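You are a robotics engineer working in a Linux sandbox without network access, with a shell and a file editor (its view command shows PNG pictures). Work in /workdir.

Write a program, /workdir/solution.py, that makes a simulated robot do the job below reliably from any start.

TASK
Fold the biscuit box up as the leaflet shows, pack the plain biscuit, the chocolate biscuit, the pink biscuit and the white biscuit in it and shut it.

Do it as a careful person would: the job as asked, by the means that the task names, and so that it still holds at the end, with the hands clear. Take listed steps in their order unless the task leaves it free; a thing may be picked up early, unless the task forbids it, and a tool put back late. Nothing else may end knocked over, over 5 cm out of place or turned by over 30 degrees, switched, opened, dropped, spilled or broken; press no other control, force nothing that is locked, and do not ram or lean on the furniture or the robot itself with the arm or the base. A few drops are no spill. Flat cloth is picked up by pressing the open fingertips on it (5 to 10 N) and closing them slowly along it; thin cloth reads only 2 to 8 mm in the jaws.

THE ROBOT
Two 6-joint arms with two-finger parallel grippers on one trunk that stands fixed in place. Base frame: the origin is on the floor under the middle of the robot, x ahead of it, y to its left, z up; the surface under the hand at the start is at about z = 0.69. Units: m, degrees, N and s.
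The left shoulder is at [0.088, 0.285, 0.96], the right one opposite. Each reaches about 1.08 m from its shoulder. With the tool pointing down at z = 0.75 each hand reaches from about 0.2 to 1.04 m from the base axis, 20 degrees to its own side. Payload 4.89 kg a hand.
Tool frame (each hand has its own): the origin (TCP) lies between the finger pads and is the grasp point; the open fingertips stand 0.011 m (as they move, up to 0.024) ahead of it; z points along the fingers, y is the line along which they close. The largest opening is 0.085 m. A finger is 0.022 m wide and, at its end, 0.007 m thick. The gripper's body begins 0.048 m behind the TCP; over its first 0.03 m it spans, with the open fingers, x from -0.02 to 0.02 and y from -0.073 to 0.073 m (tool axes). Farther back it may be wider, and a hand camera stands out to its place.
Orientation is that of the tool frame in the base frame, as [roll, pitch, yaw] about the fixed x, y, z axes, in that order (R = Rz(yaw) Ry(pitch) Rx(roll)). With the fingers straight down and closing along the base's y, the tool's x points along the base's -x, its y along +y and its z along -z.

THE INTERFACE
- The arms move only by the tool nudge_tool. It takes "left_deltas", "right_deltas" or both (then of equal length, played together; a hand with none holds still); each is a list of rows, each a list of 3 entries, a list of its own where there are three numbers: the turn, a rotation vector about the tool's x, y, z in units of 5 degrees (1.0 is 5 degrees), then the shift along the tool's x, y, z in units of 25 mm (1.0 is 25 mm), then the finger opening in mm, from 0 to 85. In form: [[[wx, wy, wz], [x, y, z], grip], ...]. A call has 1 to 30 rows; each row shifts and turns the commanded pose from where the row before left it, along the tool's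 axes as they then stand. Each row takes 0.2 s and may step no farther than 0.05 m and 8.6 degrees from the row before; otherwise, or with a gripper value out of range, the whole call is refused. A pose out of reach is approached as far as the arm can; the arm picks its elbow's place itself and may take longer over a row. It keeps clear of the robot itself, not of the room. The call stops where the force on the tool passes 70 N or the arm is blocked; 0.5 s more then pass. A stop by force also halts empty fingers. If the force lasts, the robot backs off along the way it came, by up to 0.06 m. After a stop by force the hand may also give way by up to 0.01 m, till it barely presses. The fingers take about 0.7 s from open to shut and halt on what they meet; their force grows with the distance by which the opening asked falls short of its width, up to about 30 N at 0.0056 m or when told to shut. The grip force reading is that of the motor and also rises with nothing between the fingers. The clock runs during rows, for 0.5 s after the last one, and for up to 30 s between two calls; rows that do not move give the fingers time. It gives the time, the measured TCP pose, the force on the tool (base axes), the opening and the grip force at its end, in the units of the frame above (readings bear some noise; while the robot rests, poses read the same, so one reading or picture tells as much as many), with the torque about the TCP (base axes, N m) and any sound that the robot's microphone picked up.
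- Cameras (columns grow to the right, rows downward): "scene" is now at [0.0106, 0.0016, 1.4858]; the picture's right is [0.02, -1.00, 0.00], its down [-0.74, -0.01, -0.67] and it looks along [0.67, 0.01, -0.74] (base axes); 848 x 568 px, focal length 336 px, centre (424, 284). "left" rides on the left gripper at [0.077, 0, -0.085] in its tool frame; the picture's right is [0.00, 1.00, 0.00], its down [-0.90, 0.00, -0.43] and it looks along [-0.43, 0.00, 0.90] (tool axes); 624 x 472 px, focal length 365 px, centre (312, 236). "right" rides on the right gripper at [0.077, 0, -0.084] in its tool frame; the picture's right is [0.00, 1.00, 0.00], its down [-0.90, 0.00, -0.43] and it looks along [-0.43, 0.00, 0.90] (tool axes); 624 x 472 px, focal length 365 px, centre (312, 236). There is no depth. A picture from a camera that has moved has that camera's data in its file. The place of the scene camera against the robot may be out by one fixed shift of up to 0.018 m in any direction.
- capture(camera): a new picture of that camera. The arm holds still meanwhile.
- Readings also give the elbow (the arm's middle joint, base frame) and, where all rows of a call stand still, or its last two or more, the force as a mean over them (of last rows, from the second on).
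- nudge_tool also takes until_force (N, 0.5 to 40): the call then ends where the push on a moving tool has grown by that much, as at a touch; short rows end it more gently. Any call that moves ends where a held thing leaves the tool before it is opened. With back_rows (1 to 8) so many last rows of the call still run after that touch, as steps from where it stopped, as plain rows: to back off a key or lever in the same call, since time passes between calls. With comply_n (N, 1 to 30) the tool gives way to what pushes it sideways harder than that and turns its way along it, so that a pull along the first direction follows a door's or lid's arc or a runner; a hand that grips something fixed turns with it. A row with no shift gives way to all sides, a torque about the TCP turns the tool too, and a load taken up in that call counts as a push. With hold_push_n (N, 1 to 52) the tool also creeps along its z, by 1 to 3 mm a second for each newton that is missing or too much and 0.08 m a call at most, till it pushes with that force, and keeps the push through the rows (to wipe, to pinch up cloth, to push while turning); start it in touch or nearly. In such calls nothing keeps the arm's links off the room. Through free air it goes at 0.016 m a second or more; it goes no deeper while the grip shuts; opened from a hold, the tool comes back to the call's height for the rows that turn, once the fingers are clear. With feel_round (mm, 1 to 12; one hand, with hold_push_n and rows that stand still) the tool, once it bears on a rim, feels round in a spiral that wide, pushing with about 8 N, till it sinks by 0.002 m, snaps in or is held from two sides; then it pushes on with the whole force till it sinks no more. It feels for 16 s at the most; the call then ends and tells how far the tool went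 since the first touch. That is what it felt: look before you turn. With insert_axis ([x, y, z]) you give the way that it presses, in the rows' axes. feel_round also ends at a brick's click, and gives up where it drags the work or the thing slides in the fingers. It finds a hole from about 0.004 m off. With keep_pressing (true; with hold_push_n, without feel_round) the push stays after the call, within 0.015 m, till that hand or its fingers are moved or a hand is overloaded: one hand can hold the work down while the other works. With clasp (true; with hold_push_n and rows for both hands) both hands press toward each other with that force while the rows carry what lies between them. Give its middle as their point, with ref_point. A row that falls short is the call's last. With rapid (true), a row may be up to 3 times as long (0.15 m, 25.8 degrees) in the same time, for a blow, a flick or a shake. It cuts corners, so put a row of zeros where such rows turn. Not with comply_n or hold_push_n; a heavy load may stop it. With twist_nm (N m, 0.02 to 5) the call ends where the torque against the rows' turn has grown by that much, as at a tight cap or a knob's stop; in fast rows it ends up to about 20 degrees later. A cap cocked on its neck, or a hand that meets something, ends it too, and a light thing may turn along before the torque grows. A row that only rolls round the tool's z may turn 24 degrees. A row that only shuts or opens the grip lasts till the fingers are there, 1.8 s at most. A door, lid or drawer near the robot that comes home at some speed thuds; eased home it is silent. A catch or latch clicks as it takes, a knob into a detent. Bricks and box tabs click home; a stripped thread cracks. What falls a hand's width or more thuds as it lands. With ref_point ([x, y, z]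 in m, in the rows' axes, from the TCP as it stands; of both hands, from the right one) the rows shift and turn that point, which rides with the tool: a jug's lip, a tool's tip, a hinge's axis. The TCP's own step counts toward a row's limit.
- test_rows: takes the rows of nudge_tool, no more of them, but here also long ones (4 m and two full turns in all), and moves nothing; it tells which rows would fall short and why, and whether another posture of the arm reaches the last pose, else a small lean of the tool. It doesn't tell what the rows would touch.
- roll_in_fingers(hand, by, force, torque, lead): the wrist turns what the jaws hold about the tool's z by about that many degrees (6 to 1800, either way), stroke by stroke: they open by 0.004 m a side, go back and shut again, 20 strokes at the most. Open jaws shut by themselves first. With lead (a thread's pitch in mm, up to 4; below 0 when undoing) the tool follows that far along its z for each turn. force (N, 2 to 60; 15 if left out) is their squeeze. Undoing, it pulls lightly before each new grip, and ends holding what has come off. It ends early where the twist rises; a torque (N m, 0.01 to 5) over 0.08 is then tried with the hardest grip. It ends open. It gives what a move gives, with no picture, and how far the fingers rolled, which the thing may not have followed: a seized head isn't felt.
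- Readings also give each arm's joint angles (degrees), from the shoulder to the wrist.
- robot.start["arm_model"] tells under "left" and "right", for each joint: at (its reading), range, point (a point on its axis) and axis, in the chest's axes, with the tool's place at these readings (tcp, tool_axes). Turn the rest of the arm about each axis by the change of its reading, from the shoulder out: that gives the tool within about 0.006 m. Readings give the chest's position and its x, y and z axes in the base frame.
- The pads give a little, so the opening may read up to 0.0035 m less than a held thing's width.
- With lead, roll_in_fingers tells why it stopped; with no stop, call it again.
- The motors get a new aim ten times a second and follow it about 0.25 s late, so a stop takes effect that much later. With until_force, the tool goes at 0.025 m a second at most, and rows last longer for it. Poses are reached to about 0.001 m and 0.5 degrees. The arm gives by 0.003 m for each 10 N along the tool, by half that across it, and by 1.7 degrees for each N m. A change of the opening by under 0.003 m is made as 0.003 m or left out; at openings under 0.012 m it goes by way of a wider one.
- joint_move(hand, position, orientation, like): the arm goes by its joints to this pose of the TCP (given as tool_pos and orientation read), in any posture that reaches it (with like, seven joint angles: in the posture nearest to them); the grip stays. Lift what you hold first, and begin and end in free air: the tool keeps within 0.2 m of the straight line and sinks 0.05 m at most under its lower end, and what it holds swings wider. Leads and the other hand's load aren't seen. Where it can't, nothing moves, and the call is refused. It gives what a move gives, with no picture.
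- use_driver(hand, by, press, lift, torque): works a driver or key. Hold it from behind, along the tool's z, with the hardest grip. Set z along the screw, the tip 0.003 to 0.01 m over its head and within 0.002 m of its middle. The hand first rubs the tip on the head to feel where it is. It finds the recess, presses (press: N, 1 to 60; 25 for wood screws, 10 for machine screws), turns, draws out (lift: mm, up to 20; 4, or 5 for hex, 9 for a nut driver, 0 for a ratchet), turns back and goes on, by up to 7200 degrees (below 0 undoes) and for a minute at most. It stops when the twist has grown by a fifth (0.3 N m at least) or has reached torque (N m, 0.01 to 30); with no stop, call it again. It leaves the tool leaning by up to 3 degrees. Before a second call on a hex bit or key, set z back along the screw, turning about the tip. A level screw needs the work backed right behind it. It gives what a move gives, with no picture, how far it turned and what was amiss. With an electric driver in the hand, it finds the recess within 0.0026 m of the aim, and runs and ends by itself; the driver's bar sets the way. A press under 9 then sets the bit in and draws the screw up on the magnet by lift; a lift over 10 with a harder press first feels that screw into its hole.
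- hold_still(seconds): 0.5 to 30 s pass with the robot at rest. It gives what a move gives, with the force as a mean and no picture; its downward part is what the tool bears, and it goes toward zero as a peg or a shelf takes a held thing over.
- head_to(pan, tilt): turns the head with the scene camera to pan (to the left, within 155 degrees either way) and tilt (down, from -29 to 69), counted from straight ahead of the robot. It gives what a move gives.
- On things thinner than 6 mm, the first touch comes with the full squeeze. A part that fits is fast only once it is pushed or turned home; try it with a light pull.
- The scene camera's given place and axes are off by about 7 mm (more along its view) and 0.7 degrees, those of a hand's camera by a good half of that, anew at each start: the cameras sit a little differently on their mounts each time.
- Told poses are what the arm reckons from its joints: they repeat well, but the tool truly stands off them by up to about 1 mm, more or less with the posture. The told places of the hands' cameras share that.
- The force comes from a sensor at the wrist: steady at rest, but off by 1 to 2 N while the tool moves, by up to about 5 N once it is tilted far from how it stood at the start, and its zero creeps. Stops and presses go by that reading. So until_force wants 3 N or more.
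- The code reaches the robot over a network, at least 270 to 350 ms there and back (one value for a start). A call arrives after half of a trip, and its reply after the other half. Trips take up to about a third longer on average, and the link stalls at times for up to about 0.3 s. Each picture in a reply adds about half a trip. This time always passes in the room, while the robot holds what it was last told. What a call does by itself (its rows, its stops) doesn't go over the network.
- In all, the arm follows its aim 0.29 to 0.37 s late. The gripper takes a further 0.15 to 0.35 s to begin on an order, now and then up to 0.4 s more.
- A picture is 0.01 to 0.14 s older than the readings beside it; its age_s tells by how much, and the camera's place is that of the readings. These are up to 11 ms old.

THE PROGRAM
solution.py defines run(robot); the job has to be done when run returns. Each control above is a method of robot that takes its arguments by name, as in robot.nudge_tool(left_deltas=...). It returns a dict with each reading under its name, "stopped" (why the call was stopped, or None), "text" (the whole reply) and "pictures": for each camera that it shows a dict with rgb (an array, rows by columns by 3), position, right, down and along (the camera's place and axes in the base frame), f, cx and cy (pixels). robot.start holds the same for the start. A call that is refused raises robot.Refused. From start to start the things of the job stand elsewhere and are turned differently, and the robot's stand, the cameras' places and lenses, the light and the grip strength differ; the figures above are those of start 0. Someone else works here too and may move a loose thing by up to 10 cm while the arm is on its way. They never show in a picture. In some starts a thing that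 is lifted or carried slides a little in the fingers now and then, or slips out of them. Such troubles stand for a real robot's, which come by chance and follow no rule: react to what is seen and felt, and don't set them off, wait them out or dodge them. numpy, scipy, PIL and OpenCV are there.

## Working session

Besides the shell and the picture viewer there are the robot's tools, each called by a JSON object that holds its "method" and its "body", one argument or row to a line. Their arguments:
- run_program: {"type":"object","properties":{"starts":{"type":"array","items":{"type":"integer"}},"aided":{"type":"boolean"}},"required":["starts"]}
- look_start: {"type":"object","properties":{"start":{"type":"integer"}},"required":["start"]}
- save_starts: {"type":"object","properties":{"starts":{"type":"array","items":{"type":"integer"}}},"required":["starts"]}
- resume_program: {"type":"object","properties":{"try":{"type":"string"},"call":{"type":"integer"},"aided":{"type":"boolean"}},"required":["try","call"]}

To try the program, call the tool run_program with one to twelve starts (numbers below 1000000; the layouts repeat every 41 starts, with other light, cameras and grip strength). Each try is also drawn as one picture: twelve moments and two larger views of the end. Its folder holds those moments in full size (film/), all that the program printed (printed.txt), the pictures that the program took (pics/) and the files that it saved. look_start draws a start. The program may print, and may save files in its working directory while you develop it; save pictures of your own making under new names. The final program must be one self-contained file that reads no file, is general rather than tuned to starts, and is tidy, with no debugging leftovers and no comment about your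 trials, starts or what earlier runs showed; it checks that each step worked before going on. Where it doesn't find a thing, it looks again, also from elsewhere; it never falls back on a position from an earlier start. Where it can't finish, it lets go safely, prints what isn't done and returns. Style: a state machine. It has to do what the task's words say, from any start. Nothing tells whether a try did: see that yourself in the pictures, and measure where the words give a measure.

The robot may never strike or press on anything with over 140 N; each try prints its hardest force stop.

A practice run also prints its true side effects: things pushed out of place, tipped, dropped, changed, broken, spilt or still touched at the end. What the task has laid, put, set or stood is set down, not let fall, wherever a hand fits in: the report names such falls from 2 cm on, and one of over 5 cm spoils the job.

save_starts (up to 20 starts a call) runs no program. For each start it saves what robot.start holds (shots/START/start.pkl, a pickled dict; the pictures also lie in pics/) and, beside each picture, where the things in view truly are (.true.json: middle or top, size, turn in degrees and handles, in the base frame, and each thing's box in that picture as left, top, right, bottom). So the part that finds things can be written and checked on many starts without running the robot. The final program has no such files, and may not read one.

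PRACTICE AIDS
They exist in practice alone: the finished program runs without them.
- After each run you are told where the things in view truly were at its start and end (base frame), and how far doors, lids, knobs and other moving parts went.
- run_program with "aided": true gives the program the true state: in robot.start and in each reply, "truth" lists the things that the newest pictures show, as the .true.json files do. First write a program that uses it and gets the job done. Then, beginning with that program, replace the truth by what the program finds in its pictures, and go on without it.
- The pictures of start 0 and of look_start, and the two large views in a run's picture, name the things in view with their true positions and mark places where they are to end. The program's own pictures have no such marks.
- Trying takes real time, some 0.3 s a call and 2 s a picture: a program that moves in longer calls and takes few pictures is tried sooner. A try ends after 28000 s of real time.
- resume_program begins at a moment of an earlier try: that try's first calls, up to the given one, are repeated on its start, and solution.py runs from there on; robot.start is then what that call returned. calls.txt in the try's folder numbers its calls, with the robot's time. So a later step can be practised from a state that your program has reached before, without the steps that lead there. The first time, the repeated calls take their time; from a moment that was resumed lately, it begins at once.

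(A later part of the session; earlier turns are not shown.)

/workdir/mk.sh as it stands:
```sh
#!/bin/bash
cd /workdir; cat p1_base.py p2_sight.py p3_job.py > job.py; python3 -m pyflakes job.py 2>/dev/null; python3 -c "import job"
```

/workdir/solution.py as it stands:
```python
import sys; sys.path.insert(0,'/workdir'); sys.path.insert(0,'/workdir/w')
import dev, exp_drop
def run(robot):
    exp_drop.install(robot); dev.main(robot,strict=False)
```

```bash
cd /workdir && sed -n 380,709p p3_job.py; cat dev.py; cat go.sh; cat w/exp_drop.py
```

```text
    def right_side(self):
        self.fold_side(RIGHT)

    def align(self):
        self.bring_to(self.side_station, self.right)
        self.park(self.right)
        self.calibrate(self.left)

    def left_side(self):
        self.fold_side(LEFT)

    def ears(self):
        for side in (LEFT, RIGHT):
            worker, holder = self.hands[side], self.hands[-side]
            ends = {end: name for end, name in ((-1, f"{NAME[side]} front ear"), (1, f"{NAME[side]} back ear"))
                    if not self.angles[name]}
            if ends:
                self.hold_base(holder)
                self.locate_held(worker, (0, side * 140, 130), -side * 90)
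                for end, name in ends.items():
                    self.crease_ear(worker, end)
                    self.set_angles({name: 88}, springy=True)
                holder.let_go()
        self.confirm_folds("left back ear", "right back ear", above=(110, 0, 170))
        self.confirm_folds("left front ear", "right front ear")

    def hold_left_side(self):
        self.bring_to(self.front_station, self.right)
        self.park(self.right)
        self.hold_side(self.left, 25, -180)
        self.angles["left side"] = 90
        self.locate_held(self.right, (-110, -90, 140), 90)

    @staticmethod
    def under_edge(end, reach, angle):
        """The finger as a ramp under the far edge of what hangs on the front (-1) or back (1) of the base."""
        across, last_roll = (ASIDE, 0) if end < 0 else (0, 14)
        (c, s), roll = cos_sin(angle), np.interp(angle, (20, 60), (35, last_roll))
        edge = vec(HALF_LENGTH + reach * c + CARD * s, across, CARD + reach * s - CARD * c)
        tip = edge - 14 * upright(90 - roll) + 8 * upright(-roll)
        return To(tip * (end, 1, 1), 90, 0, end * roll)

    def slip_under(self, end, reach, angle, pivot, tilt):
        """Tip the box with the left hand, slide a finger under its raised end, and set the box down again."""
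        ramp, grasp = self.under_edge(end, reach, angle), self.left.tip
        self.right.over(ramp.at + (end * 30, 0, 0), *ramp[1:4])
        lean, roll, _ = end * tilt * level(self.rig.frame.heading - self.left.aim[3])
        self.left.move(To(pivot + turned((0, 1, 0), -end * tilt) @ (grasp - pivot), None, lean, roll), turn=3)
        self.right.move(ramp, step=10)
        self.left.move(To(grasp, None, 0, 0), turn=3)

    def front_wall(self):
        hand, reach = self.right, 106.7

        def on_inner_wall(angle):
            c, s = cos_sin(angle)
            hinge = vec(-HALF_LENGTH + 6.7 * min(1, angle / 90 - 1), ASIDE, 52.5)
            return To(hinge + 38 * vec(-c, 0, s) - vec(s, 0, c) * (CARD + FINGER_THICKNESS * abs(s)))

        self.hold_left_side()
        self.shapes = FRONT_SHAPES
        self.slip_under(-1, reach, 20, vec(HALF_LENGTH, 0, 0), 12)
        self.left.press(20)
        hand.move(*[self.under_edge(-1, reach, angle) for angle in sweep(20, 90, 5)], step=12)
        hand.move(*map(on_inner_wall, sweep(95, 225, 5)), step=12)
        hand.dwell(5)
        pushing = hand.force
        hand.move(*map(on_inner_wall, sweep(225, 135, 15)), To((-120, ASIDE, 110)), step=15)
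        if np.linalg.norm(pushing - hand.force) < 2:
            raise Setback("the front panel has slipped off the finger")

    def inner_wall(self):
        hand = self.right

        def pinching(outer_tip, roll, opening):
            return To(outer_tip + upright(roll) * opening / 2, 90, 0, -roll, opening)

        def raising(angle):
            return pinching(vec(-74.5, ASIDE, CARD) + turned((0, 1, 0), angle - 90) @ (-CARD, 0, 38), 55, 80)

        def tucking(angle, reach, roll):
            """The outer finger keeps the front wall upright while the inner one's tip bears on the inner wall."""
            c, s = cos_sin(angle)
            inner_tip = vec(-69.8 - reach * c - CARD * s, ASIDE, 52.5 + reach * s - CARD * c)
            opening = (inner_tip[0] - np.interp(angle, (220, 245), (-76, -77.5))) / upright(roll)[0]
            return pinching(inner_tip - upright(roll) * opening, roll, opening)

        if not self.left.pressing:
            self.hold_left_side()
            self.left.press(20)
        first = raising(45)
        hand.move(first._replace(at=first.at + (-50, 0, 45)), To(first.at + (-30, 0, 15)))
        hand.move(*map(raising, sweep(45, 90, 5)), step=8)
        for tuck in [(128, 40, 55), (150, 29, 50), (180, 27, 40), (200, 31, 27), (220, 38, 14), (240, 46, 0),
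                     (250, 46, 0)]:
            hand.move(tucking(*tuck), step=4, turn=4)
        hand.move(To((-68, ASIDE, 13), grip=14), To((-73, ASIDE, 15), grip=0), *[To()] * 8, step=2)
        if not 7 < hand.width < 15:
            raise Setback("the inner wall has not come down against the front wall")
        hand.let_go(30, 55)
        hand.move(To((-72, ASIDE / 2, 66), grip=0), To(), To(), To((-72, ASIDE / 2, 58)))
        hand.press(24)
        seat = hand.true_tip[2]
        hand.let_go(distance=40)
        if not self.rig.clicks or not 51 < seat < 56.5:
            raise Setback("the tabs have not gone into their slots")
        self.set_angles({name: 90 for name in PANELS if name.endswith(("side", "ear"))}, springy=False)
        self.set_angles(FRONT_SHAPES[-1], springy=False)
        self.shapes = []
        self.left.let_go(35)

    def turn(self):
        self.bring_to(self.lid_station, self.left)

    def back_wall(self):
        hand, reach = self.right, FLAP_END - HALF_LENGTH

        def on_lid(angle):
            c, s = cos_sin(angle)
            return To((HALF_LENGTH + 150 * c - 9 * s, 0, CARD + 150 * s + 6), roll=0)

        self.bring_to(self.lid_station, self.left)
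        self.hold_front_wall()
        self.locate_held(hand, (200, -30, 150), 90)
        self.slip_under(1, reach, 18, vec(-78, 0, 0), 13)
        hand.move(*[self.under_edge(1, reach, angle) for angle in sweep(18, 98, 4)], step=20)
        if left_unfolded(self.picture(hand.name), self.rig.frame, {**self.angles, "back wall": 90}, "back wall"):
            raise Setback("the lid has slipped off the finger")
        hand.move(*[self.under_edge(1, reach, angle) for angle in sweep(98, 20, 4)], step=25)
        hand.move(To((350, 0, 70)), To((350, 0, 220), roll=0), To((150, 0, 220)))
        hand.move(*map(on_lid, sweep(60, 0, 10)), step=15)
        hand.press(15)
        self.rig.call("hold_still", seconds=10)
        self.left.let_go(35)
        hand.let_go()
        self.set_angles({"back wall": 4, "lid": 0}, springy=True)

    def hold_lid(self, spot, yaw):
        self.bring_to(self.lid_station, self.right)
        self.right.over(STAND_BY, 90)
        self.hold_down(self.left, spot, yaw, 42, 42)
        self.locate_held(self.right, (255, -30, 150), 90)

    def wings(self):
        for side, along, hold, yaw in ((LEFT, 210, (185, -40), 50), (RIGHT, 216, (172, 25), 15)):
            name = f"{NAME[side]} wing"
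            if not self.angles[name]:
                self.hold_lid(hold, yaw)
                self.crease(self.right, (along, side * WING_HINGE), side * 90, WING, 90, 158, 10)
                self.set_angles({name: 92}, springy=True)
                self.right.over(STAND_BY, 90)
                self.left.let_go()
        self.confirm_folds("left wing", "right wing")

    def flap(self):
        if not self.angles["flap"]:
            self.hold_lid((165, 0), 15)
            self.crease(self.right, (LID_END, 0), 0, FLAP_END - LID_END, 180, 105, 1)
            self.set_angles({"flap": 57}, springy=True)
            self.right.over(STAND_BY, 90)
            self.left.let_go()
        self.confirm_folds("flap")

    def take_stock(self):
        """Look into the box; returns where the biscuits in it lie (box frame)."""
        picture = self.locate(self.left, (0, 0, 130), 90, grip=85)
        found = {kind: find_biscuit(picture, kind, self.rig.frame.to_world((0, 0, 0)), 75) for kind in BISCUITS}
        spots = {kind: self.rig.frame.from_world(spot) for kind, spot in found.items() if spot is not None}
        return {kind: spot for kind, spot in spots.items() if (np.abs(spot[:2]) < (58, 68)).all()}

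    def seek_biscuit(self, kind):
        """Find a biscuit from above the tray, or else with the head camera."""
        self.left.over(self.tray + (-20, 20, 170), -45, grip=85, frame=WORLD)
        spot = find_biscuit(self.picture("left"), kind, self.tray, 170)
        for around, reach in ((self.tray, 250), (self.rig.frame.to_world((0, 0, 0)), 400)):
            if spot is None:
                self.park(*self.hands.values())
                spot = find_biscuit(self.picture("scene"), kind, around, reach)
        if spot is None:
            raise Setback(f"the {kind} biscuit is not in sight")
        return spot

    def holds_biscuit(self):
        return self.left.width > 42 and self.rig.readings["left_finger_force"] > 2.5

    def pick(self, kind, spot, lean):
        """Take the biscuit that was seen at this spot, gently. Returns where it lay and the hand's heading."""
        hand, yaw = self.left, -45
        for _ in range(4):
            hand.over(spot + 75 * UP, yaw, lean, grip=72, frame=WORLD)
            picture = self.picture(hand.name)
            seen = find_biscuit(picture, kind, spot, 130)
            if seen is None:
                raise Setback(f"the {kind} biscuit is no longer where it was")
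            others = [find_biscuit(picture, other, seen, 110) for other in BISCUITS if other != kind]
            obstacles = [(other, BISCUIT_RADIUS) for other in others if other is not None]
            obstacles += [(top, 12) for top in self.rig.frame.to_world(WALL_TOPS)]
            aimed, spot, yaw = (spot, yaw), seen, free_yaw(seen, obstacles)
            if np.linalg.norm(aimed[0] - spot) < 15 and aimed[1] == yaw:
                break
        hand.travel(To(spot + 58 * UP, yaw), frame=WORLD)
        self.descend(hand, self.rig.frame.from_world(spot + GRIP_HEIGHT * UP))
        for opening in (55, 52, 49, 46):
            hand.set_grip(opening)
            if self.holds_biscuit():
                return spot, yaw
        raise Setback(f"the {kind} biscuit is not between the fingers")

    def set_down(self, kind, spot, yaw, lean):
        """Carry the biscuit just over the walls to a spot (box frame), and let go of it once it stands."""
        hand = self.left
        for _ in range(3):
            hand.over((*spot[:2], CARRY_HEIGHT), yaw, lean, grip=None, height=CARRY_HEIGHT)
            if self.stays_put(self.right):
                break
        if not self.holds_biscuit():
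            raise Setback(f"the {kind} biscuit has slipped out of the fingers")
        self.lower_biscuit((*spot[:2], GRIP_HEIGHT - 3))

    def lower_biscuit(self, to):
        self.left.move(To(to), step=5, until_force=3)
        if self.left.true_tip[2] > GRIP_HEIGHT + 14:
            raise Setback("the biscuit has met something above its place")
        self.left.set_grip(59)
        self.left.let_go(distance=75)

    def pack(self):
        for _ in range(2 * len(BISCUITS)):
            stock = self.take_stock()
            missing = [kind for kind in BISCUITS if kind not in stock]
            if not missing:
                return
            if len(free_slots(stock.values())) < len(missing):
                kind = max(stock, key=lambda name: min(np.linalg.norm(stock[name][:2] - slot) for slot, _ in SLOTS))
                spot = self.rig.frame.to_world(stock.pop(kind))
            else:
                kind, spot = missing[0], self.seek_biscuit(missing[0])
            slot, lean = (free_slots(stock.values()) or SLOTS)[0]
            self.right.over((290, 0, 170), 180)
            source, yaw = self.pick(kind, spot, lean)
            try:
                self.set_down(kind, slot, SLOT_YAW, lean)
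            except Setback:
                if self.holds_biscuit():
                    self.left.over(source + CARRY_HEIGHT * UP, yaw, lean, grip=None, height=CARRY_HEIGHT, frame=WORLD)
                    self.lower_biscuit(self.rig.frame.from_world(source + (GRIP_HEIGHT - 3) * UP))
                raise
        raise Setback("the biscuits do not all show in the box")

    def shut(self):
        hand, horn, across = self.right, self.left, 20

        def pushing(corner, lean):
            return To(corner + FINGER_HALF_WIDTH * upright(-lean) + (0, -across, 0), 180, lean)

        def under_flap(angle):
            return pushing(vec(HALF_LENGTH, 0, CARD) + (210 + angle / 20) * upright(angle + 5), 30)

        def behind_lid(angle):
            end = vec(HALF_LENGTH, 0, CARD) + (LID_END - HALF_LENGTH) * upright(angle) + CARD * upright(angle - 90)
            return pushing(end - 16 * upright(max(angle, 65)), 25)

        def closing(angle):
            lean, normal = np.interp(angle, (110, 150), (25, 35)), upright(angle - 90)
            reach = np.interp(angle, (90, 130), (125 if self.angles["lid"] < 20 else 95, 108))
            face = vec(HALF_LENGTH, -across, 52.6) + reach * upright(angle)
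            return To(face + normal * (CARD + FINGER_HALF_WIDTH * abs(normal @ upright(-lean))), 180, lean)

        def close_to(*angles):
            for angle in angles:
                hand.move(closing(angle), step=5)
                if np.linalg.norm(hand.force) > 16:
                    raise Setback("the lid jams")

        turn = self.lid_turn() if self.shapes else 0
        if turn > SHUT_TURN:
            return
        if turn < 15:
            self.bring_to(self.lid_station, horn)
        horn.over((-73, across, 80), 0, 40)
        self.descend(horn, (-73, across, 61))
        horn.press(15, rounds=1)
        if not 50 < horn.true_tip[2] < 59:
            raise Setback("the left hand has not come down on the front wall")
        if turn < 15:
            self.locate_held(hand, (290, 0, 170), 180)
        self.shapes = LID_SHAPES
        start = under_flap(-1)
        hand.over(start.at + (35, 0, 0), 180, 30)
        hand.move(*map(under_flap, sweep(-1, 60, 4)), *map(under_flap, sweep(60, 12, 6)), step=15)
        hand.move(*map(behind_lid, sweep(15, 90, 5)), step=15)
        hand.move(*map(closing, sweep(95, 120, 5)), step=15)
        close_to(128, 136, 144, 150, 155)
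        foot = horn.tip
        horn.move(*[To(foot + UP * (0.08 * (40 - lean) - 5), lean=lean) for lean in (20, 0)], turn=3)
        horn.press(15, rounds=1)
        close_to(160, 165)
        horn.move(To(horn.tip + (-10, 0, 17)), step=3)
        horn.shift((-60, 0, 50))
        close_to(170, 175, 179)
        hand.let_go(distance=60)
        if self.lid_turn() < SHUT_TURN:
            raise Setback("the lid has not stayed shut")

    # ------------------------------------------------------------------------ the machine

    def run(self, state=State.SURVEY):
        order = list(State)
        setbacks = dict.fromkeys(order, 0)
        while state:
            try:
                self.step(state)
                state = next(iter(order[order.index(state) + 1:]), None)
            except Setback as setback:
                print(f"Setback while {state.value}: {setback}")
                self.withdraw()
                setbacks[state] += 1
                if setbacks[state] >= TRIES:
                    print("Not done: " + "; ".join(step.value for step in order[order.index(state):]))
                    return
        self.park(self.right, self.left)
        print("The biscuits are packed and the box is shut.")

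    def step(self, state):
        """Each state's work is done by the method of its name."""
        getattr(self, state.name.lower())()


def run(robot):
    Job(robot).run()
"""dev wrapper: logs every call against the truth, pickles the job at each state"""
import sys, os, pickle, inspect, importlib, traceback, time
sys.path.insert(0,'/workdir')
import numpy as np
import job as J
SHORT={'right side':'RS','left side':'LS','right front ear':'RF','left front ear':'LF','right back ear':'RB','left back ear':'LB','front wall':'FW','wall top':'WT','inner wall':'IW','back wall':'BW','lid':'LID','lid flap':'FL','right lid wing':'RW','left lid wing':'LW'}
f=lambda v,k=0:'('+','.join(f'{x:.{k}f}' for x in v)+')'
class D: faults={}; poses=[]; state=''; n=0; truth={}; ang={}; out=None; box=None; job=None; bis={}; t=0
def log(*a): print(*a,file=D.out,flush=True)
def where():
    fr=[x for x in inspect.stack(0) if x.filename.endswith('job.py') and isinstance(x.frame.f_locals.get('self'),J.Job) and x.function not in('run','step','picture')]
    return '<'.join(f'{x.function}:{x.lineno}' for x in fr[:1])
def truth(r):
    ch=[]
    for t in r.get('truth',[]):
        n=t['name']; D.truth[n]=t
        if 'now' in t and n[12:] in SHORT:
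            k=SHORT[n[12:]]
            if abs(t['now']-D.ang.get(k,0))>=2: ch.append(f"{k}={t['now']:.0f}"); D.ang[k]=t['now']
        if n=='biscuit box':
            b=np.r_[np.array(t['centre'])*1000-[0,0,690],(t['yaw']+90+180)%360-180,t['tilt']]
            if D.box is None or np.abs(b-D.box).max()>=2: ch.append('box'+f(b)); D.box=b
            D.now=b
        if n.endswith(' biscuit'):
            b=np.r_[np.array(t['centre'])*1000-[0,0,690],t['tilt']]
            if n in D.bis and np.abs(b-D.bis[n]).max()>=2: ch.append(n[:3]+f(np.r_[D.job.rig.frame.from_world(b[:3]),b[3]]))
            if n not in D.bis or np.abs(b-D.bis[n]).max()>=2: D.bis[n]=b
    return ' '.join(ch)
call0=J.Rig.call
def call(self,control,**a):
    D.n+=1; r=call0(self,control,**a); ch=truth(r); D.t=r.get('t',D.t)
    hs=[h for h in self.hands.values() if h.name+'_deltas' in a]
    snd=[l for l in r['text'].split('\n') if 'heard' in l or 'out of reach' in l]
    s=' '.join(f"{h.name[0].upper()}{f(h.true_tip,1)} F{f(h.force,1)} w{h.width:.1f}"+(f" g{self.readings[h.name+'_finger_force']:.1f}" if 40<h.width<57 else '') for h in hs)
    log(f'#{D.n}',where(),s or a.get('camera',control),ch,*snd,(r.get('stopped') or '')[:90])
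    if D.faults and eval(D.faults[0][0],dict(A=D.ang,n=D.n,w=where(),job=D.job,T=D.truth)): log('   FAULT'); exec(D.faults.pop(0)[1],dict(job=D.job,J=J,fail=fail,np=np))
    return r
J.Rig.call=call
rows0=J.Hand.rows
def rows(self,aims):
    w=where()
    for a in aims: D.poses.append((D.state,w,tuple(self.rig.frame),[a if h is self else h.aim for h in self.rig.hands.values()]))
    return rows0(self,aims)
J.Hand.rows=rows
def logfit(name,r,loose,cal):
    e=np.array(r.place)-D.now[[0,1,3]] if D.box is not None else np.array(r.place)
    log('   fit',name,'err',f(e,1),r.support,f'{r.share:.2f} {r.doubt:.1f}',*[f'{n}={r.angles[n]:.0f}' for n in loose],f(r.mount,1) if cal else '')
fit0=J.fit_box
def fit_box(pictures,place,angles,loose=(),**k):
    r=fit0(pictures,place,angles,loose,**k)
    if not D.job.shapes: logfit(pictures[0].camera.name,r,loose,k.get('calibrate'))
    return r
J.fit_box=fit_box
jf0=J.Job.fit
def jfit(self,picture,reach=130):
    r=jf0(self,picture,reach)
    if self.shapes: logfit(picture.camera.name,r,self.shapes[0],False)
    return r
J.Job.fit=jfit
fb0=J.find_biscuit
def find_biscuit(picture,kind,around,reach):
    r=fb0(picture,kind,around,reach); t=D.bis.get(kind+' biscuit')
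    if r is not None: log('   see',kind,f(r[:2]-t[:2],1) if t is not None else f(r[:2]))
    return r
J.find_biscuit=find_biscuit
step0=J.Job.step
def step(self,state):
    robot=self.rig.robot; self.rig.robot=None; view=self.view; self.view=None; rd=self.rig.readings; self.rig.readings={k:v for k,v in rd.items() if k!='pictures'}
    pickle.dump((self,{k:getattr(D,k) for k in('n','truth','ang','box','bis','poses')}),open(f'{state.name}.pkl','wb')); self.rig.robot=robot; self.view=view
    log(f'== {state.name} after call {D.n} t={D.t:.0f}',' '.join(f'{k}={v:.0f}' for k,v in D.ang.items()))
    D.state=state.name
    if state.name==D.stop: raise SystemExit
    try: step0(self,state)
    except J.Setback as e:
        log('!! SETBACK',e)
        if D.strict: D.job.picture('scene'); raise SystemExit
        raise
J.Job.step=step
def fail(): raise J.Setback('induced')
def main(robot,resume=None,stop=None,strict=True,hook=None,faults=()):
    D.faults=list(faults)
    D.out=open('log.txt','w'); D.stop=stop; D.strict=strict
    try:
        if resume:
            job,d=pickle.load(open(f'/workdir/runs/{resume[0]}/{resume[1]}.pkl','rb')); job.rig.robot=robot
            for k,v in d.items(): setattr(D,k,v)
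            D.now=D.box; D.job=job; job.__dict__.setdefault('shapes',[]); job.__dict__.setdefault('view',None)
            if hook: hook(job)
            job.run(J.State[resume[1]])
        else:
            D.job=job=J.Job(robot); truth(robot.start)
            if hook: hook(job)
            job.run()
    except SystemExit: pass
    except Exception: log(traceback.format_exc())
    pickle.dump(D.poses,open('poses.pkl','wb'))
    log('== END',D.n,f't={D.t:.0f}',' '.join(f'{k}={v:.0f}' for k,v in D.ang.items()))
#!/bin/bash
# go.sh "<args of dev.main>"
cd /workdir; ./mk.sh; cat > solution.py <<EOF
import sys; sys.path.insert(0,'/workdir')
import dev
def run(robot): dev.main(robot,$1)
EOF
import os, numpy as np, job as J, dev
sd0=J.Job.set_down
CASES={185:('pink',(-65,0)),186:('pink',(-81,0)),188:('white',(5,0)),191:('chocolate',(-84,20)),193:('white',(-66,10))}
done=set()
def set_down(self,kind,spot,yaw,lean):
    st=int(os.getcwd().split('start')[-1]) if 'start' in os.getcwd() else START[0]
    k,at=CASES[st]
    if kind==k and not done:
        done.add(1); self.left.over((*at,J.CARRY_HEIGHT),yaw,lean,grip=None,height=J.CARRY_HEIGHT)
        dev.log('   DROP'); self.left.set_grip(70); self.left.dwell(1); self.left.set_grip(49)
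    sd0(self,kind,spot,yaw,lean)
START=[None]
def install(robot):
    t=[x for x in robot.start.get('truth',[]) if x['name']=='biscuit box'][0]['centre']
    import json,glob
    best=None
    for st in CASES:
        T=json.load(open(glob.glob(f'/workdir/shots/{st%41}/pics/*scene.true.json')[0])); T=T if isinstance(T,list) else T['things']
        c=[x for x in T if x['name']=='biscuit box'][0]['centre']; d=np.linalg.norm(np.subtract(c,t))
        if best is None or d<best[0]: best=(d,st)
    START[0]=best[1]; J.Job.set_down=set_down
```

```bash
cd /workdir && ./mk.sh && cp job.py solution.py && cmp job.py w/job_062.py && grep -n "open(\|import" solution.py | head -20
```

```text
7:import re
8:from collections import namedtuple
9:from contextlib import suppress
10:from enum import Enum
12:import cv2
13:import numpy as np
14:from scipy.ndimage import gaussian_filter1d, map_coordinates
15:from scipy.optimize import least_squares
16:from scipy.spatial.transform import Rotation
```

{"method": "run_program", "body": {
  "starts": [194,198,201,205,206,211,212,215,218,220,223,226]
}}

```text
start 194: the program ran to its end; ended at 1139 s after 445 calls; force stops 0; side effects: none; picture: runs/063_start194/film.png
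truly, at the start (base frame, m): biscuit box middle [0.738, -0.223, 0.691], turned -103.0 degrees; plain biscuit middle [0.723, 0.086, 0.708], turned 163.0 degrees; biscuit box inside top [0.74, -0.223, 0.693], turned -103.0 degrees; chocolate biscuit middle [0.701, 0.004, 0.708], turned -147.0 degrees; pink biscuit middle [0.812, 0.059, 0.708], turned -97.0 degrees; white biscuit middle [0.79, -0.023, 0.708], turned -47.0 degrees; biscuit box right front ear middle [0.612, -0.308, 0.691], turned to -0.0 degrees (shut 90.0, open 0.0); biscuit box inner wall middle [0.583, -0.185, 0.691], turned to -0.0 degrees (shut 90.0, open 0.0); biscuit box wall top middle [0.61, -0.192, 0.691], turned to -0.0 degrees (shut 90.0, open 0.0); biscuit box front wall middle [0.638, -0.199, 0.691], turned to -0.0 degrees (shut 90.0, open 0.0); biscuit box right side middle [0.712, -0.332, 0.691], turned to -0.0 degrees (shut 90.0, open 0.0); biscuit box left front ear middle [0.664, -0.09, 0.691], turned to -0.0 degrees (shut 90.0, open 0.0); biscuit box left side middle [0.764, -0.113, 0.691], turned to -0.0 degrees (shut 90.0, open 0.0); biscuit box right back ear middle [0.811, -0.355, 0.691], turned to 0.0 degrees (shut 90.0, open 0.0); biscuit tray middle [0.756, 0.032, 0.694], turned -107.0 degrees; biscuit box back wall middle [0.837, -0.246, 0.691], turned to -0.0 degrees (shut 90.0, open 0.0)
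truly, at the end (base frame, m): biscuit box middle [0.628, -0.193, 0.691], turned 174.0 degrees; plain biscuit middle [0.66, -0.229, 0.707], turned 150.0 degrees; biscuit box inside top [0.627, -0.195, 0.693], turned 174.0 degrees; chocolate biscuit middle [0.594, -0.162, 0.707], turned -160.0 degrees; pink biscuit middle [0.588, -0.222, 0.707], turned -110.0 degrees; white biscuit middle [0.665, -0.172, 0.707], turned -60.0 degrees; biscuit box right back ear middle [0.562, -0.26, 0.717], turned to 89.4 degrees (shut 90.0, open 0.0); biscuit box back wall middle [0.62, -0.27, 0.717], turned to 87.5 degrees (shut 90.0, open 0.0); biscuit box right lid wing middle [0.546, -0.188, 0.724], turned to 92.2 degrees (shut 90.0, open 0.0); biscuit box right side middle [0.541, -0.184, 0.717], turned to 89.2 degrees (shut 90.0, open 0.0); biscuit box lid middle [0.627, -0.2, 0.744], turned to 91.6 degrees (shut 90.0, open 0.0); biscuit box left back ear middle [0.678, -0.272, 0.717], turned to 89.4 degrees (shut 90.0, open 0.0); biscuit box left lid wing middle [0.708, -0.205, 0.724], turned to 92.0 degrees (shut 90.0, open 0.0); biscuit box right front ear middle [0.578, -0.114, 0.717], turned to 89.6 degrees (shut 90.0, open 0.0); biscuit box wall top middle [0.635, -0.12, 0.743], turned to 88.5 degrees (shut 90.0, open 0.0); biscuit box left side middle [0.714, -0.202, 0.717], turned to 89.8 degrees (shut 90.0, open 0.0)
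truly, parts that move: biscuit box right front ear turns from 90 (shut) to 0 (open) degrees: -0 at the start, -6.1 to 150.4 on the way, 89.6 at the end; biscuit box inner wall turns from 90 (shut) to 0 (open) degrees: -0 at the start, -0 to 108.1 on the way, 90.7 at the end; biscuit box wall top turns from 90 (shut) to 0 (open) degrees: -0 at the start, -0 to 98 on the way, 88.5 at the end; biscuit box front wall turns from 90 (shut) to 0 (open) degrees: -0 at the start, -0 to 90.6 on the way, 89.4 at the end; biscuit box right side turns from 90 (shut) to 0 (open) degrees: -0 at the start, -0 to 137.6 on the way, 89.2 at the end; biscuit box left front ear turns from 90 (shut) to 0 (open) degrees: -0 at the start, -3.8 to 149.8 on the way, 89.6 at the end; biscuit box left side turns from 90 (shut) to 0 (open) degrees: -0 at the start, -0 to 136.4 on the way, 89.8 at the end; biscuit box right back ear turns from 90 (shut) to 0 (open) degrees: 0 at the start, -6.1 to 147.1 on the way, 89.4 at the end
The biscuits are packed and the box is shut.

start 198: the program ran to its end; ended at 1166 s after 462 calls; force stops 0; side effects: none; picture: runs/063_start198/film.png
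truly, at the start (base frame, m): biscuit box middle [0.675, -0.176, 0.691], turned -90.0 degrees; plain biscuit middle [0.668, 0.174, 0.708], turned 138.0 degrees; biscuit box inside top [0.676, -0.176, 0.693], turned -90.0 degrees; chocolate biscuit middle [0.613, 0.109, 0.708], turned -172.0 degrees; pink biscuit middle [0.737, 0.112, 0.708], turned -122.0 degrees; white biscuit middle [0.682, 0.047, 0.708], turned -72.0 degrees; biscuit box right side middle [0.674, -0.288, 0.691], turned to -0.0 degrees (shut 90.0, open 0.0); biscuit box right front ear middle [0.572, -0.288, 0.691], turned to -0.0 degrees (shut 90.0, open 0.0); biscuit box right back ear middle [0.776, -0.289, 0.691], turned to 0.0 degrees (shut 90.0, open 0.0); biscuit box front wall middle [0.572, -0.176, 0.691], turned to -0.0 degrees (shut 90.0, open 0.0); biscuit box back wall middle [0.777, -0.177, 0.691], turned to -0.0 degrees (shut 90.0, open 0.0); biscuit box wall top middle [0.544, -0.176, 0.691], turned to -0.0 degrees (shut 90.0, open 0.0); biscuit tray middle [0.674, 0.111, 0.694], turned -132.0 degrees; biscuit box inner wall middle [0.515, -0.176, 0.691], turned to -0.0 degrees (shut 90.0, open 0.0); biscuit box left side middle [0.675, -0.064, 0.691], turned to -0.0 degrees (shut 90.0, open 0.0); biscuit box left front ear middle [0.573, -0.064, 0.691], turned to -0.0 degrees (shut 90.0, open 0.0)
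truly, at the end (base frame, m): biscuit box middle [0.625, -0.158, 0.691], turned -180.0 degrees; plain biscuit middle [0.66, -0.188, 0.707], turned 101.0 degrees; biscuit box inside top [0.625, -0.16, 0.693], turned -180.0 degrees; chocolate biscuit middle [0.589, -0.131, 0.707], turned -179.0 degrees; pink biscuit middle [0.589, -0.189, 0.707], turned -159.0 degrees; white biscuit middle [0.658, -0.135, 0.707], turned -79.0 degrees; biscuit box right back ear middle [0.567, -0.232, 0.717], turned to 89.4 degrees (shut 90.0, open 0.0); biscuit box back wall middle [0.625, -0.236, 0.717], turned to 87.4 degrees (shut 90.0, open 0.0); biscuit box right lid wing middle [0.543, -0.162, 0.725], turned to 89.5 degrees (shut 90.0, open 0.0); biscuit box right side middle [0.538, -0.159, 0.717], turned to 89.1 degrees (shut 90.0, open 0.0); biscuit box lid middle [0.625, -0.166, 0.744], turned to 91.2 degrees (shut 90.0, open 0.0); biscuit box left back ear middle [0.683, -0.232, 0.717], turned to 89.4 degrees (shut 90.0, open 0.0); biscuit box left lid wing middle [0.706, -0.162, 0.725], turned to 93.5 degrees (shut 90.0, open 0.0); biscuit box right front ear middle [0.567, -0.085, 0.717], turned to 89.6 degrees (shut 90.0, open 0.0); biscuit box wall top middle [0.625, -0.085, 0.743], turned to 87.2 degrees (shut 90.0, open 0.0); biscuit box lid flap middle [0.625, -0.093, 0.725], turned to 88.3 degrees (shut 90.0, open 0.0)
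truly, parts that move: biscuit box right side turns from 90 (shut) to 0 (open) degrees: -0 at the start, -0 to 135.6 on the way, 89.1 at the end; biscuit box right front ear turns from 90 (shut) to 0 (open) degrees: -0 at the start, -2.4 to 147.3 on the way, 89.6 at the end; biscuit box right back ear turns from 90 (shut) to 0 (open) degrees: 0 at the start, -2.4 to 152.6 on the way, 89.4 at the end; biscuit box front wall turns from 90 (shut) to 0 (open) degrees: -0 at the start, -0 to 90.6 on the way, 89.4 at the end; biscuit box back wall turns from 90 (shut) to 0 (open) degrees: -0 at the start, -0.2 to 90.1 on the way, 87.4 at the end; biscuit box wall top turns from 90 (shut) to 0 (open) degrees: -0 at the start, -0 to 96.1 on the way, 87.2 at the end; biscuit box inner wall turns from 90 (shut) to 0 (open) degrees: -0 at the start, -0 to 108.1 on the way, 92 at the end; biscuit box left side turns from 90 (shut) to 0 (open) degrees: -0 at the start, -0 to 136.2 on the way, 89.5 at the end
The biscuits are packed and the box is shut.

start 201: the program ran to its end; ended at 1127 s after 444 calls; force stops 0; side effects: none; picture: runs/063_start201/film.png
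truly, at the start (base frame, m): biscuit box middle [0.623, -0.052, 0.691], turned -99.0 degrees; plain biscuit middle [0.64, 0.276, 0.708], turned 88.0 degrees; biscuit box inside top [0.624, -0.052, 0.693], turned -99.0 degrees; chocolate biscuit middle [0.555, 0.277, 0.708], turned 138.0 degrees; pink biscuit middle [0.636, 0.183, 0.708], turned -172.0 degrees; white biscuit middle [0.551, 0.184, 0.708], turned -122.0 degrees; box leaflet middle [0.86, 0.287, 0.823], turned -83.0 degrees; biscuit box front wall middle [0.522, -0.036, 0.691], turned to -0.0 degrees (shut 90.0, open 0.0); biscuit box wall top middle [0.493, -0.032, 0.691], turned to -0.0 degrees (shut 90.0, open 0.0); biscuit box right front ear middle [0.504, -0.147, 0.691], turned to -0.0 degrees (shut 90.0, open 0.0); biscuit tray middle [0.595, 0.231, 0.694], turned 178.0 degrees; biscuit box right side middle [0.605, -0.163, 0.691], turned to -0.0 degrees (shut 90.0, open 0.0); biscuit box inner wall middle [0.465, -0.027, 0.691], turned to -0.0 degrees (shut 90.0, open 0.0); biscuit box left front ear middle [0.539, 0.075, 0.691], turned to -0.0 degrees (shut 90.0, open 0.0); biscuit box left side middle [0.64, 0.059, 0.691], turned to -0.0 degrees (shut 90.0, open 0.0); biscuit box back wall middle [0.724, -0.068, 0.691], turned to -0.0 degrees (shut 90.0, open 0.0)
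truly, at the end (base frame, m): biscuit box middle [0.625, -0.057, 0.691], turned 180.0 degrees; plain biscuit middle [0.663, -0.088, 0.707], turned 81.0 degrees; biscuit box inside top [0.625, -0.059, 0.693], turned 180.0 degrees; chocolate biscuit middle [0.587, -0.029, 0.707], turned 131.0 degrees; pink biscuit middle [0.589, -0.089, 0.707], turned -179.0 degrees; white biscuit middle [0.659, -0.03, 0.707], turned -129.0 degrees; biscuit tray middle [0.595, 0.231, 0.694], turned 178.0 degrees; biscuit box right back ear middle [0.567, -0.13, 0.717], turned to 89.4 degrees (shut 90.0, open 0.0); biscuit box back wall middle [0.625, -0.135, 0.717], turned to 87.5 degrees (shut 90.0, open 0.0); floured tray middle [0.717, -0.662, 0.707], turned -89.0 degrees; biscuit box left back ear middle [0.683, -0.13, 0.717], turned to 89.4 degrees (shut 90.0, open 0.0); biscuit box right lid wing middle [0.544, -0.06, 0.724], turned to 93.0 degrees (shut 90.0, open 0.0); biscuit box right side middle [0.538, -0.057, 0.717], turned to 89.2 degrees (shut 90.0, open 0.0); biscuit box lid middle [0.625, -0.064, 0.744], turned to 91.6 degrees (shut 90.0, open 0.0)
truly, parts that move: biscuit box front wall turns from 90 (shut) to 0 (open) degrees: -0 at the start, -0 to 90.6 on the way, 89.4 at the end; biscuit box wall top turns from 90 (shut) to 0 (open) degrees: -0 at the start, -0 to 98 on the way, 89 at the end; biscuit box right front ear turns from 90 (shut) to 0 (open) degrees: -0 at the start, -5.4 to 151.8 on the way, 89.6 at the end; biscuit box right side turns from 90 (shut) to 0 (open) degrees: -0 at the start, -0 to 137.2 on the way, 89.2 at the end; biscuit box inner wall turns from 90 (shut) to 0 (open) degrees: -0 at the start, -0 to 108 on the way, 90.2 at the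 end; biscuit box left front ear turns from 90 (shut) to 0 (open) degrees: -0 at the start, -5.1 to 149.2 on the way, 89.6 at the end; biscuit box left side turns from 90 (shut) to 0 (open) degrees: -0 at the start, -0 to 137 on the way, 89.9 at the end; biscuit box back wall turns from 90 (shut) to 0 (open) degrees: -0 at the start, -0.3 to 89.3 on the way, 87.5 at the end
The biscuits are packed and the box is shut.

start 205: the program ran to its end; ended at 1155 s after 437 calls; force stops 0; side effects: none; picture: runs/063_start205/film.png
truly, at the start (base frame, m): biscuit box middle [0.722, -0.101, 0.691], turned -116.0 degrees; plain biscuit middle [0.791, 0.125, 0.708], turned -16.0 degrees; biscuit box inside top [0.724, -0.101, 0.693], turned -116.0 degrees; chocolate biscuit middle [0.812, 0.207, 0.708], turned 34.0 degrees; pink biscuit middle [0.702, 0.151, 0.708], turned 84.0 degrees; white biscuit middle [0.723, 0.234, 0.708], turned 134.0 degrees; biscuit box right front ear middle [0.582, -0.157, 0.691], turned to -0.0 degrees (shut 90.0, open 0.0); biscuit box wall top middle [0.604, -0.044, 0.691], turned to -0.0 degrees (shut 90.0, open 0.0); biscuit box inner wall middle [0.578, -0.032, 0.691], turned to -0.0 degrees (shut 90.0, open 0.0); biscuit box front wall middle [0.63, -0.056, 0.691], turned to -0.0 degrees (shut 90.0, open 0.0); biscuit box right side middle [0.674, -0.202, 0.691], turned to -0.0 degrees (shut 90.0, open 0.0); biscuit box left front ear middle [0.678, 0.045, 0.691], turned to -0.0 degrees (shut 90.0, open 0.0); biscuit tray middle [0.757, 0.179, 0.694], turned 74.0 degrees; biscuit box right back ear middle [0.766, -0.246, 0.691], turned to 0.0 degrees (shut 90.0, open 0.0); biscuit box left side middle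 [0.771, 0.001, 0.691], turned to -0.0 degrees (shut 90.0, open 0.0); biscuit box back wall middle [0.815, -0.145, 0.691], turned to -0.0 degrees (shut 90.0, open 0.0)
truly, at the end (base frame, m): biscuit box middle [0.625, -0.1, 0.691], turned 179.0 degrees; plain biscuit middle [0.661, -0.132, 0.707], turned -23.0 degrees; biscuit box inside top [0.625, -0.102, 0.693], turned 179.0 degrees; chocolate biscuit middle [0.588, -0.073, 0.707], turned 27.0 degrees; pink biscuit middle [0.588, -0.132, 0.707], turned 77.0 degrees; white biscuit middle [0.66, -0.074, 0.707], turned 127.0 degrees; biscuit box right back ear middle [0.566, -0.173, 0.717], turned to 89.4 degrees (shut 90.0, open 0.0); biscuit box back wall middle [0.625, -0.178, 0.717], turned to 87.5 degrees (shut 90.0, open 0.0); biscuit box right lid wing middle [0.544, -0.103, 0.724], turned to 92.1 degrees (shut 90.0, open 0.0); biscuit box left back ear middle [0.683, -0.174, 0.717], turned to 89.4 degrees (shut 90.0, open 0.0); biscuit box right side middle [0.538, -0.099, 0.717], turned to 89.2 degrees (shut 90.0, open 0.0); biscuit box lid middle [0.625, -0.108, 0.744], turned to 91.5 degrees (shut 90.0, open 0.0)
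truly, parts that move: biscuit box right front ear turns from 90 (shut) to 0 (open) degrees: -0 at the start, -5 to 148.5 on the way, 89.6 at the end; biscuit box wall top turns from 90 (shut) to 0 (open) degrees: -0 at the start, -0 to 97.1 on the way, 87.9 at the end; biscuit box inner wall turns from 90 (shut) to 0 (open) degrees: -0 at the start, -0 to 109.1 on the way, 91.3 at the end; biscuit box front wall turns from 90 (shut) to 0 (open) degrees: -0 at the start, -0 to 90.6 on the way, 89.4 at the end; biscuit box right side turns from 90 (shut) to 0 (open) degrees: -0 at the start, -0 to 137 on the way, 89.2 at the end; biscuit box left front ear turns from 90 (shut) to 0 (open) degrees: -0 at the start, -3.9 to 149.9 on the way, 89.6 at the end; biscuit box right back ear turns from 90 (shut) to 0 (open) degrees: 0 at the start, -5 to 149.5 on the way, 89.4 at the end; biscuit box left side turns from 90 (shut) to 0 (open) degrees: -0 at the start, -0 to 136.5 on the way, 89.6 at the end
The biscuits are packed and the box is shut.

start 206: the program ran to its end; ended at 1201 s after 465 calls; force stops 0; side effects: none; picture: runs/063_start206/film.png
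truly, at the start (base frame, m): biscuit box middle [0.677, -0.035, 0.691], turned -109.0 degrees; plain biscuit middle [0.702, 0.198, 0.708], turned -105.0 degrees; biscuit box inside top [0.679, -0.036, 0.693], turned -109.0 degrees; chocolate biscuit middle [0.785, 0.177, 0.708], turned -55.0 degrees; pink biscuit middle [0.728, 0.287, 0.708], turned -5.0 degrees; white biscuit middle [0.811, 0.267, 0.708], turned 45.0 degrees; biscuit box right front ear middle [0.544, -0.107, 0.691], turned to -0.0 degrees (shut 90.0, open 0.0); biscuit tray middle [0.756, 0.232, 0.694], turned -15.0 degrees; biscuit box front wall middle [0.581, -0.002, 0.691], turned to -0.0 degrees (shut 90.0, open 0.0); biscuit box wall top middle [0.553, 0.008, 0.691], turned to -0.0 degrees (shut 90.0, open 0.0); biscuit box right side middle [0.64, -0.141, 0.691], turned to 0.0 degrees (shut 90.0, open 0.0); biscuit box inner wall middle [0.527, 0.017, 0.691], turned to -0.0 degrees (shut 90.0, open 0.0); biscuit box right back ear middle [0.736, -0.175, 0.691], turned to 0.0 degrees (shut 90.0, open 0.0); biscuit box left front ear middle [0.617, 0.104, 0.691], turned to -0.0 degrees (shut 90.0, open 0.0); biscuit box back wall middle [0.774, -0.069, 0.691], turned to -0.0 degrees (shut 90.0, open 0.0); biscuit box left side middle [0.714, 0.071, 0.691], turned to -0.0 degrees (shut 90.0, open 0.0)
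truly, at the end (base frame, m): biscuit box middle [0.623, -0.057, 0.691], turned -179.0 degrees; plain biscuit middle [0.659, -0.088, 0.707], turned -111.0 degrees; biscuit box inside top [0.623, -0.059, 0.693], turned -179.0 degrees; chocolate biscuit middle [0.586, -0.03, 0.707], turned -62.0 degrees; pink biscuit middle [0.589, -0.09, 0.707], turned -12.0 degrees; white biscuit middle [0.658, -0.029, 0.707], turned 38.0 degrees; biscuit box right back ear middle [0.566, -0.131, 0.717], turned to 89.4 degrees (shut 90.0, open 0.0); biscuit box back wall middle [0.624, -0.135, 0.717], turned to 87.7 degrees (shut 90.0, open 0.0); biscuit tray middle [0.756, 0.232, 0.694], turned -15.0 degrees; biscuit box left back ear middle [0.682, -0.13, 0.717], turned to 89.5 degrees (shut 90.0, open 0.0); biscuit box right lid wing middle [0.542, -0.061, 0.724], turned to 91.9 degrees (shut 90.0, open 0.0); biscuit box right side middle [0.536, -0.058, 0.717], turned to 89.2 degrees (shut 90.0, open 0.0); biscuit box lid middle [0.623, -0.064, 0.743], turned to 91.5 degrees (shut 90.0, open 0.0)
truly, parts that move: biscuit box right front ear turns from 90 (shut) to 0 (open) degrees: -0 at the start, -5 to 152 on the way, 89.6 at the end; biscuit box front wall turns from 90 (shut) to 0 (open) degrees: -0 at the start, -0 to 90.5 on the way, 89.4 at the end; biscuit box wall top turns from 90 (shut) to 0 (open) degrees: -0 at the start, -0 to 97.3 on the way, 88.1 at the end; biscuit box right side turns from 90 (shut) to 0 (open) degrees: 0 at the start, 0 to 137 on the way, 89.2 at the end; biscuit box inner wall turns from 90 (shut) to 0 (open) degrees: -0 at the start, -0 to 109 on the way, 91.1 at the end; biscuit box right back ear turns from 90 (shut) to 0 (open) degrees: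 0 at the start, -5 to 149.7 on the way, 89.4 at the end; biscuit box left front ear turns from 90 (shut) to 0 (open) degrees: -0 at the start, -3.7 to 149.7 on the way, 89.6 at the end; biscuit box back wall turns from 90 (shut) to 0 (open) degrees: -0 at the start, -0.2 to 90.5 on the way, 87.7 at the end
The biscuits are packed and the box is shut.

start 211: the program ran to its end; ended at 1161 s after 441 calls; force stops 0; side effects: none; picture: runs/063_start211/film.png
truly, at the start (base frame, m): biscuit box middle [0.714, -0.153, 0.691], turned -107.0 degrees; plain biscuit middle [0.791, 0.113, 0.708], turned 32.0 degrees; biscuit box inside top [0.716, -0.153, 0.693], turned -107.0 degrees; chocolate biscuit middle [0.744, 0.184, 0.708], turned 82.0 degrees; pink biscuit middle [0.712, 0.064, 0.708], turned 132.0 degrees; white biscuit middle [0.665, 0.135, 0.708], turned -178.0 degrees; biscuit box right front ear middle [0.584, -0.231, 0.691], turned to -0.0 degrees (shut 90.0, open 0.0); biscuit box inner wall middle [0.561, -0.107, 0.691], turned to -0.0 degrees (shut 90.0, open 0.0); biscuit box wall top middle [0.589, -0.116, 0.691], turned to -0.0 degrees (shut 90.0, open 0.0); biscuit box front wall middle [0.616, -0.124, 0.691], turned to -0.0 degrees (shut 90.0, open 0.0); biscuit tray middle [0.728, 0.124, 0.694], turned 122.0 degrees; biscuit box right side middle [0.683, -0.26, 0.691], turned to 0.0 degrees (shut 90.0, open 0.0); biscuit box left front ear middle [0.648, -0.016, 0.691], turned to -0.0 degrees (shut 90.0, open 0.0); biscuit box left side middle [0.746, -0.045, 0.691], turned to -0.0 degrees (shut 90.0, open 0.0); biscuit box right back ear middle [0.78, -0.289, 0.691], turned to 0.0 degrees (shut 90.0, open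 0.0); biscuit box back wall middle [0.813, -0.182, 0.691], turned to -0.0 degrees (shut 90.0, open 0.0)
truly, at the end (base frame, m): biscuit box middle [0.668, -0.129, 0.691], turned -180.0 degrees; plain biscuit middle [0.705, -0.161, 0.707], turned 26.0 degrees; biscuit box inside top [0.668, -0.131, 0.693], turned -180.0 degrees; chocolate biscuit middle [0.631, -0.101, 0.707], turned 76.0 degrees; pink biscuit middle [0.633, -0.162, 0.707], turned 126.0 degrees; white biscuit middle [0.703, -0.101, 0.707], turned 176.0 degrees; biscuit box right back ear middle [0.61, -0.203, 0.717], turned to 89.4 degrees (shut 90.0, open 0.0); biscuit box back wall middle [0.668, -0.207, 0.717], turned to 87.4 degrees (shut 90.0, open 0.0); biscuit box right lid wing middle [0.587, -0.133, 0.725], turned to 91.6 degrees (shut 90.0, open 0.0); biscuit box right side middle [0.581, -0.129, 0.717], turned to 89.2 degrees (shut 90.0, open 0.0); biscuit box lid middle [0.668, -0.136, 0.744], turned to 91.3 degrees (shut 90.0, open 0.0); biscuit box left back ear middle [0.726, -0.203, 0.717], turned to 89.4 degrees (shut 90.0, open 0.0)
truly, parts that move: biscuit box right front ear turns from 90 (shut) to 0 (open) degrees: -0 at the start, -1.2 to 150.9 on the way, 89.6 at the end; biscuit box inner wall turns from 90 (shut) to 0 (open) degrees: -0 at the start, -0 to 109 on the way, 91.3 at the end; biscuit box wall top turns from 90 (shut) to 0 (open) degrees: -0 at the start, -0 to 97.1 on the way, 87.9 at the end; biscuit box front wall turns from 90 (shut) to 0 (open) degrees: -0 at the start, -0 to 90.6 on the way, 89.4 at the end; biscuit box right side turns from 90 (shut) to 0 (open) degrees: 0 at the start, 0 to 134.9 on the way, 89.2 at the end; biscuit box left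 front ear turns from 90 (shut) to 0 (open) degrees: -0 at the start, -4.6 to 150.5 on the way, 89.6 at the end; biscuit box left side turns from 90 (shut) to 0 (open) degrees: -0 at the start, -0 to 136.8 on the way, 89.8 at the end; biscuit box right back ear turns from 90 (shut) to 0 (open) degrees: 0 at the start, -1.2 to 149.3 on the way, 89.4 at the end
The biscuits are packed and the box is shut.

start 212: the program ran to its end; ended at 1160 s after 441 calls; force stops 0; side effects: none; picture: runs/063_start212/film.png
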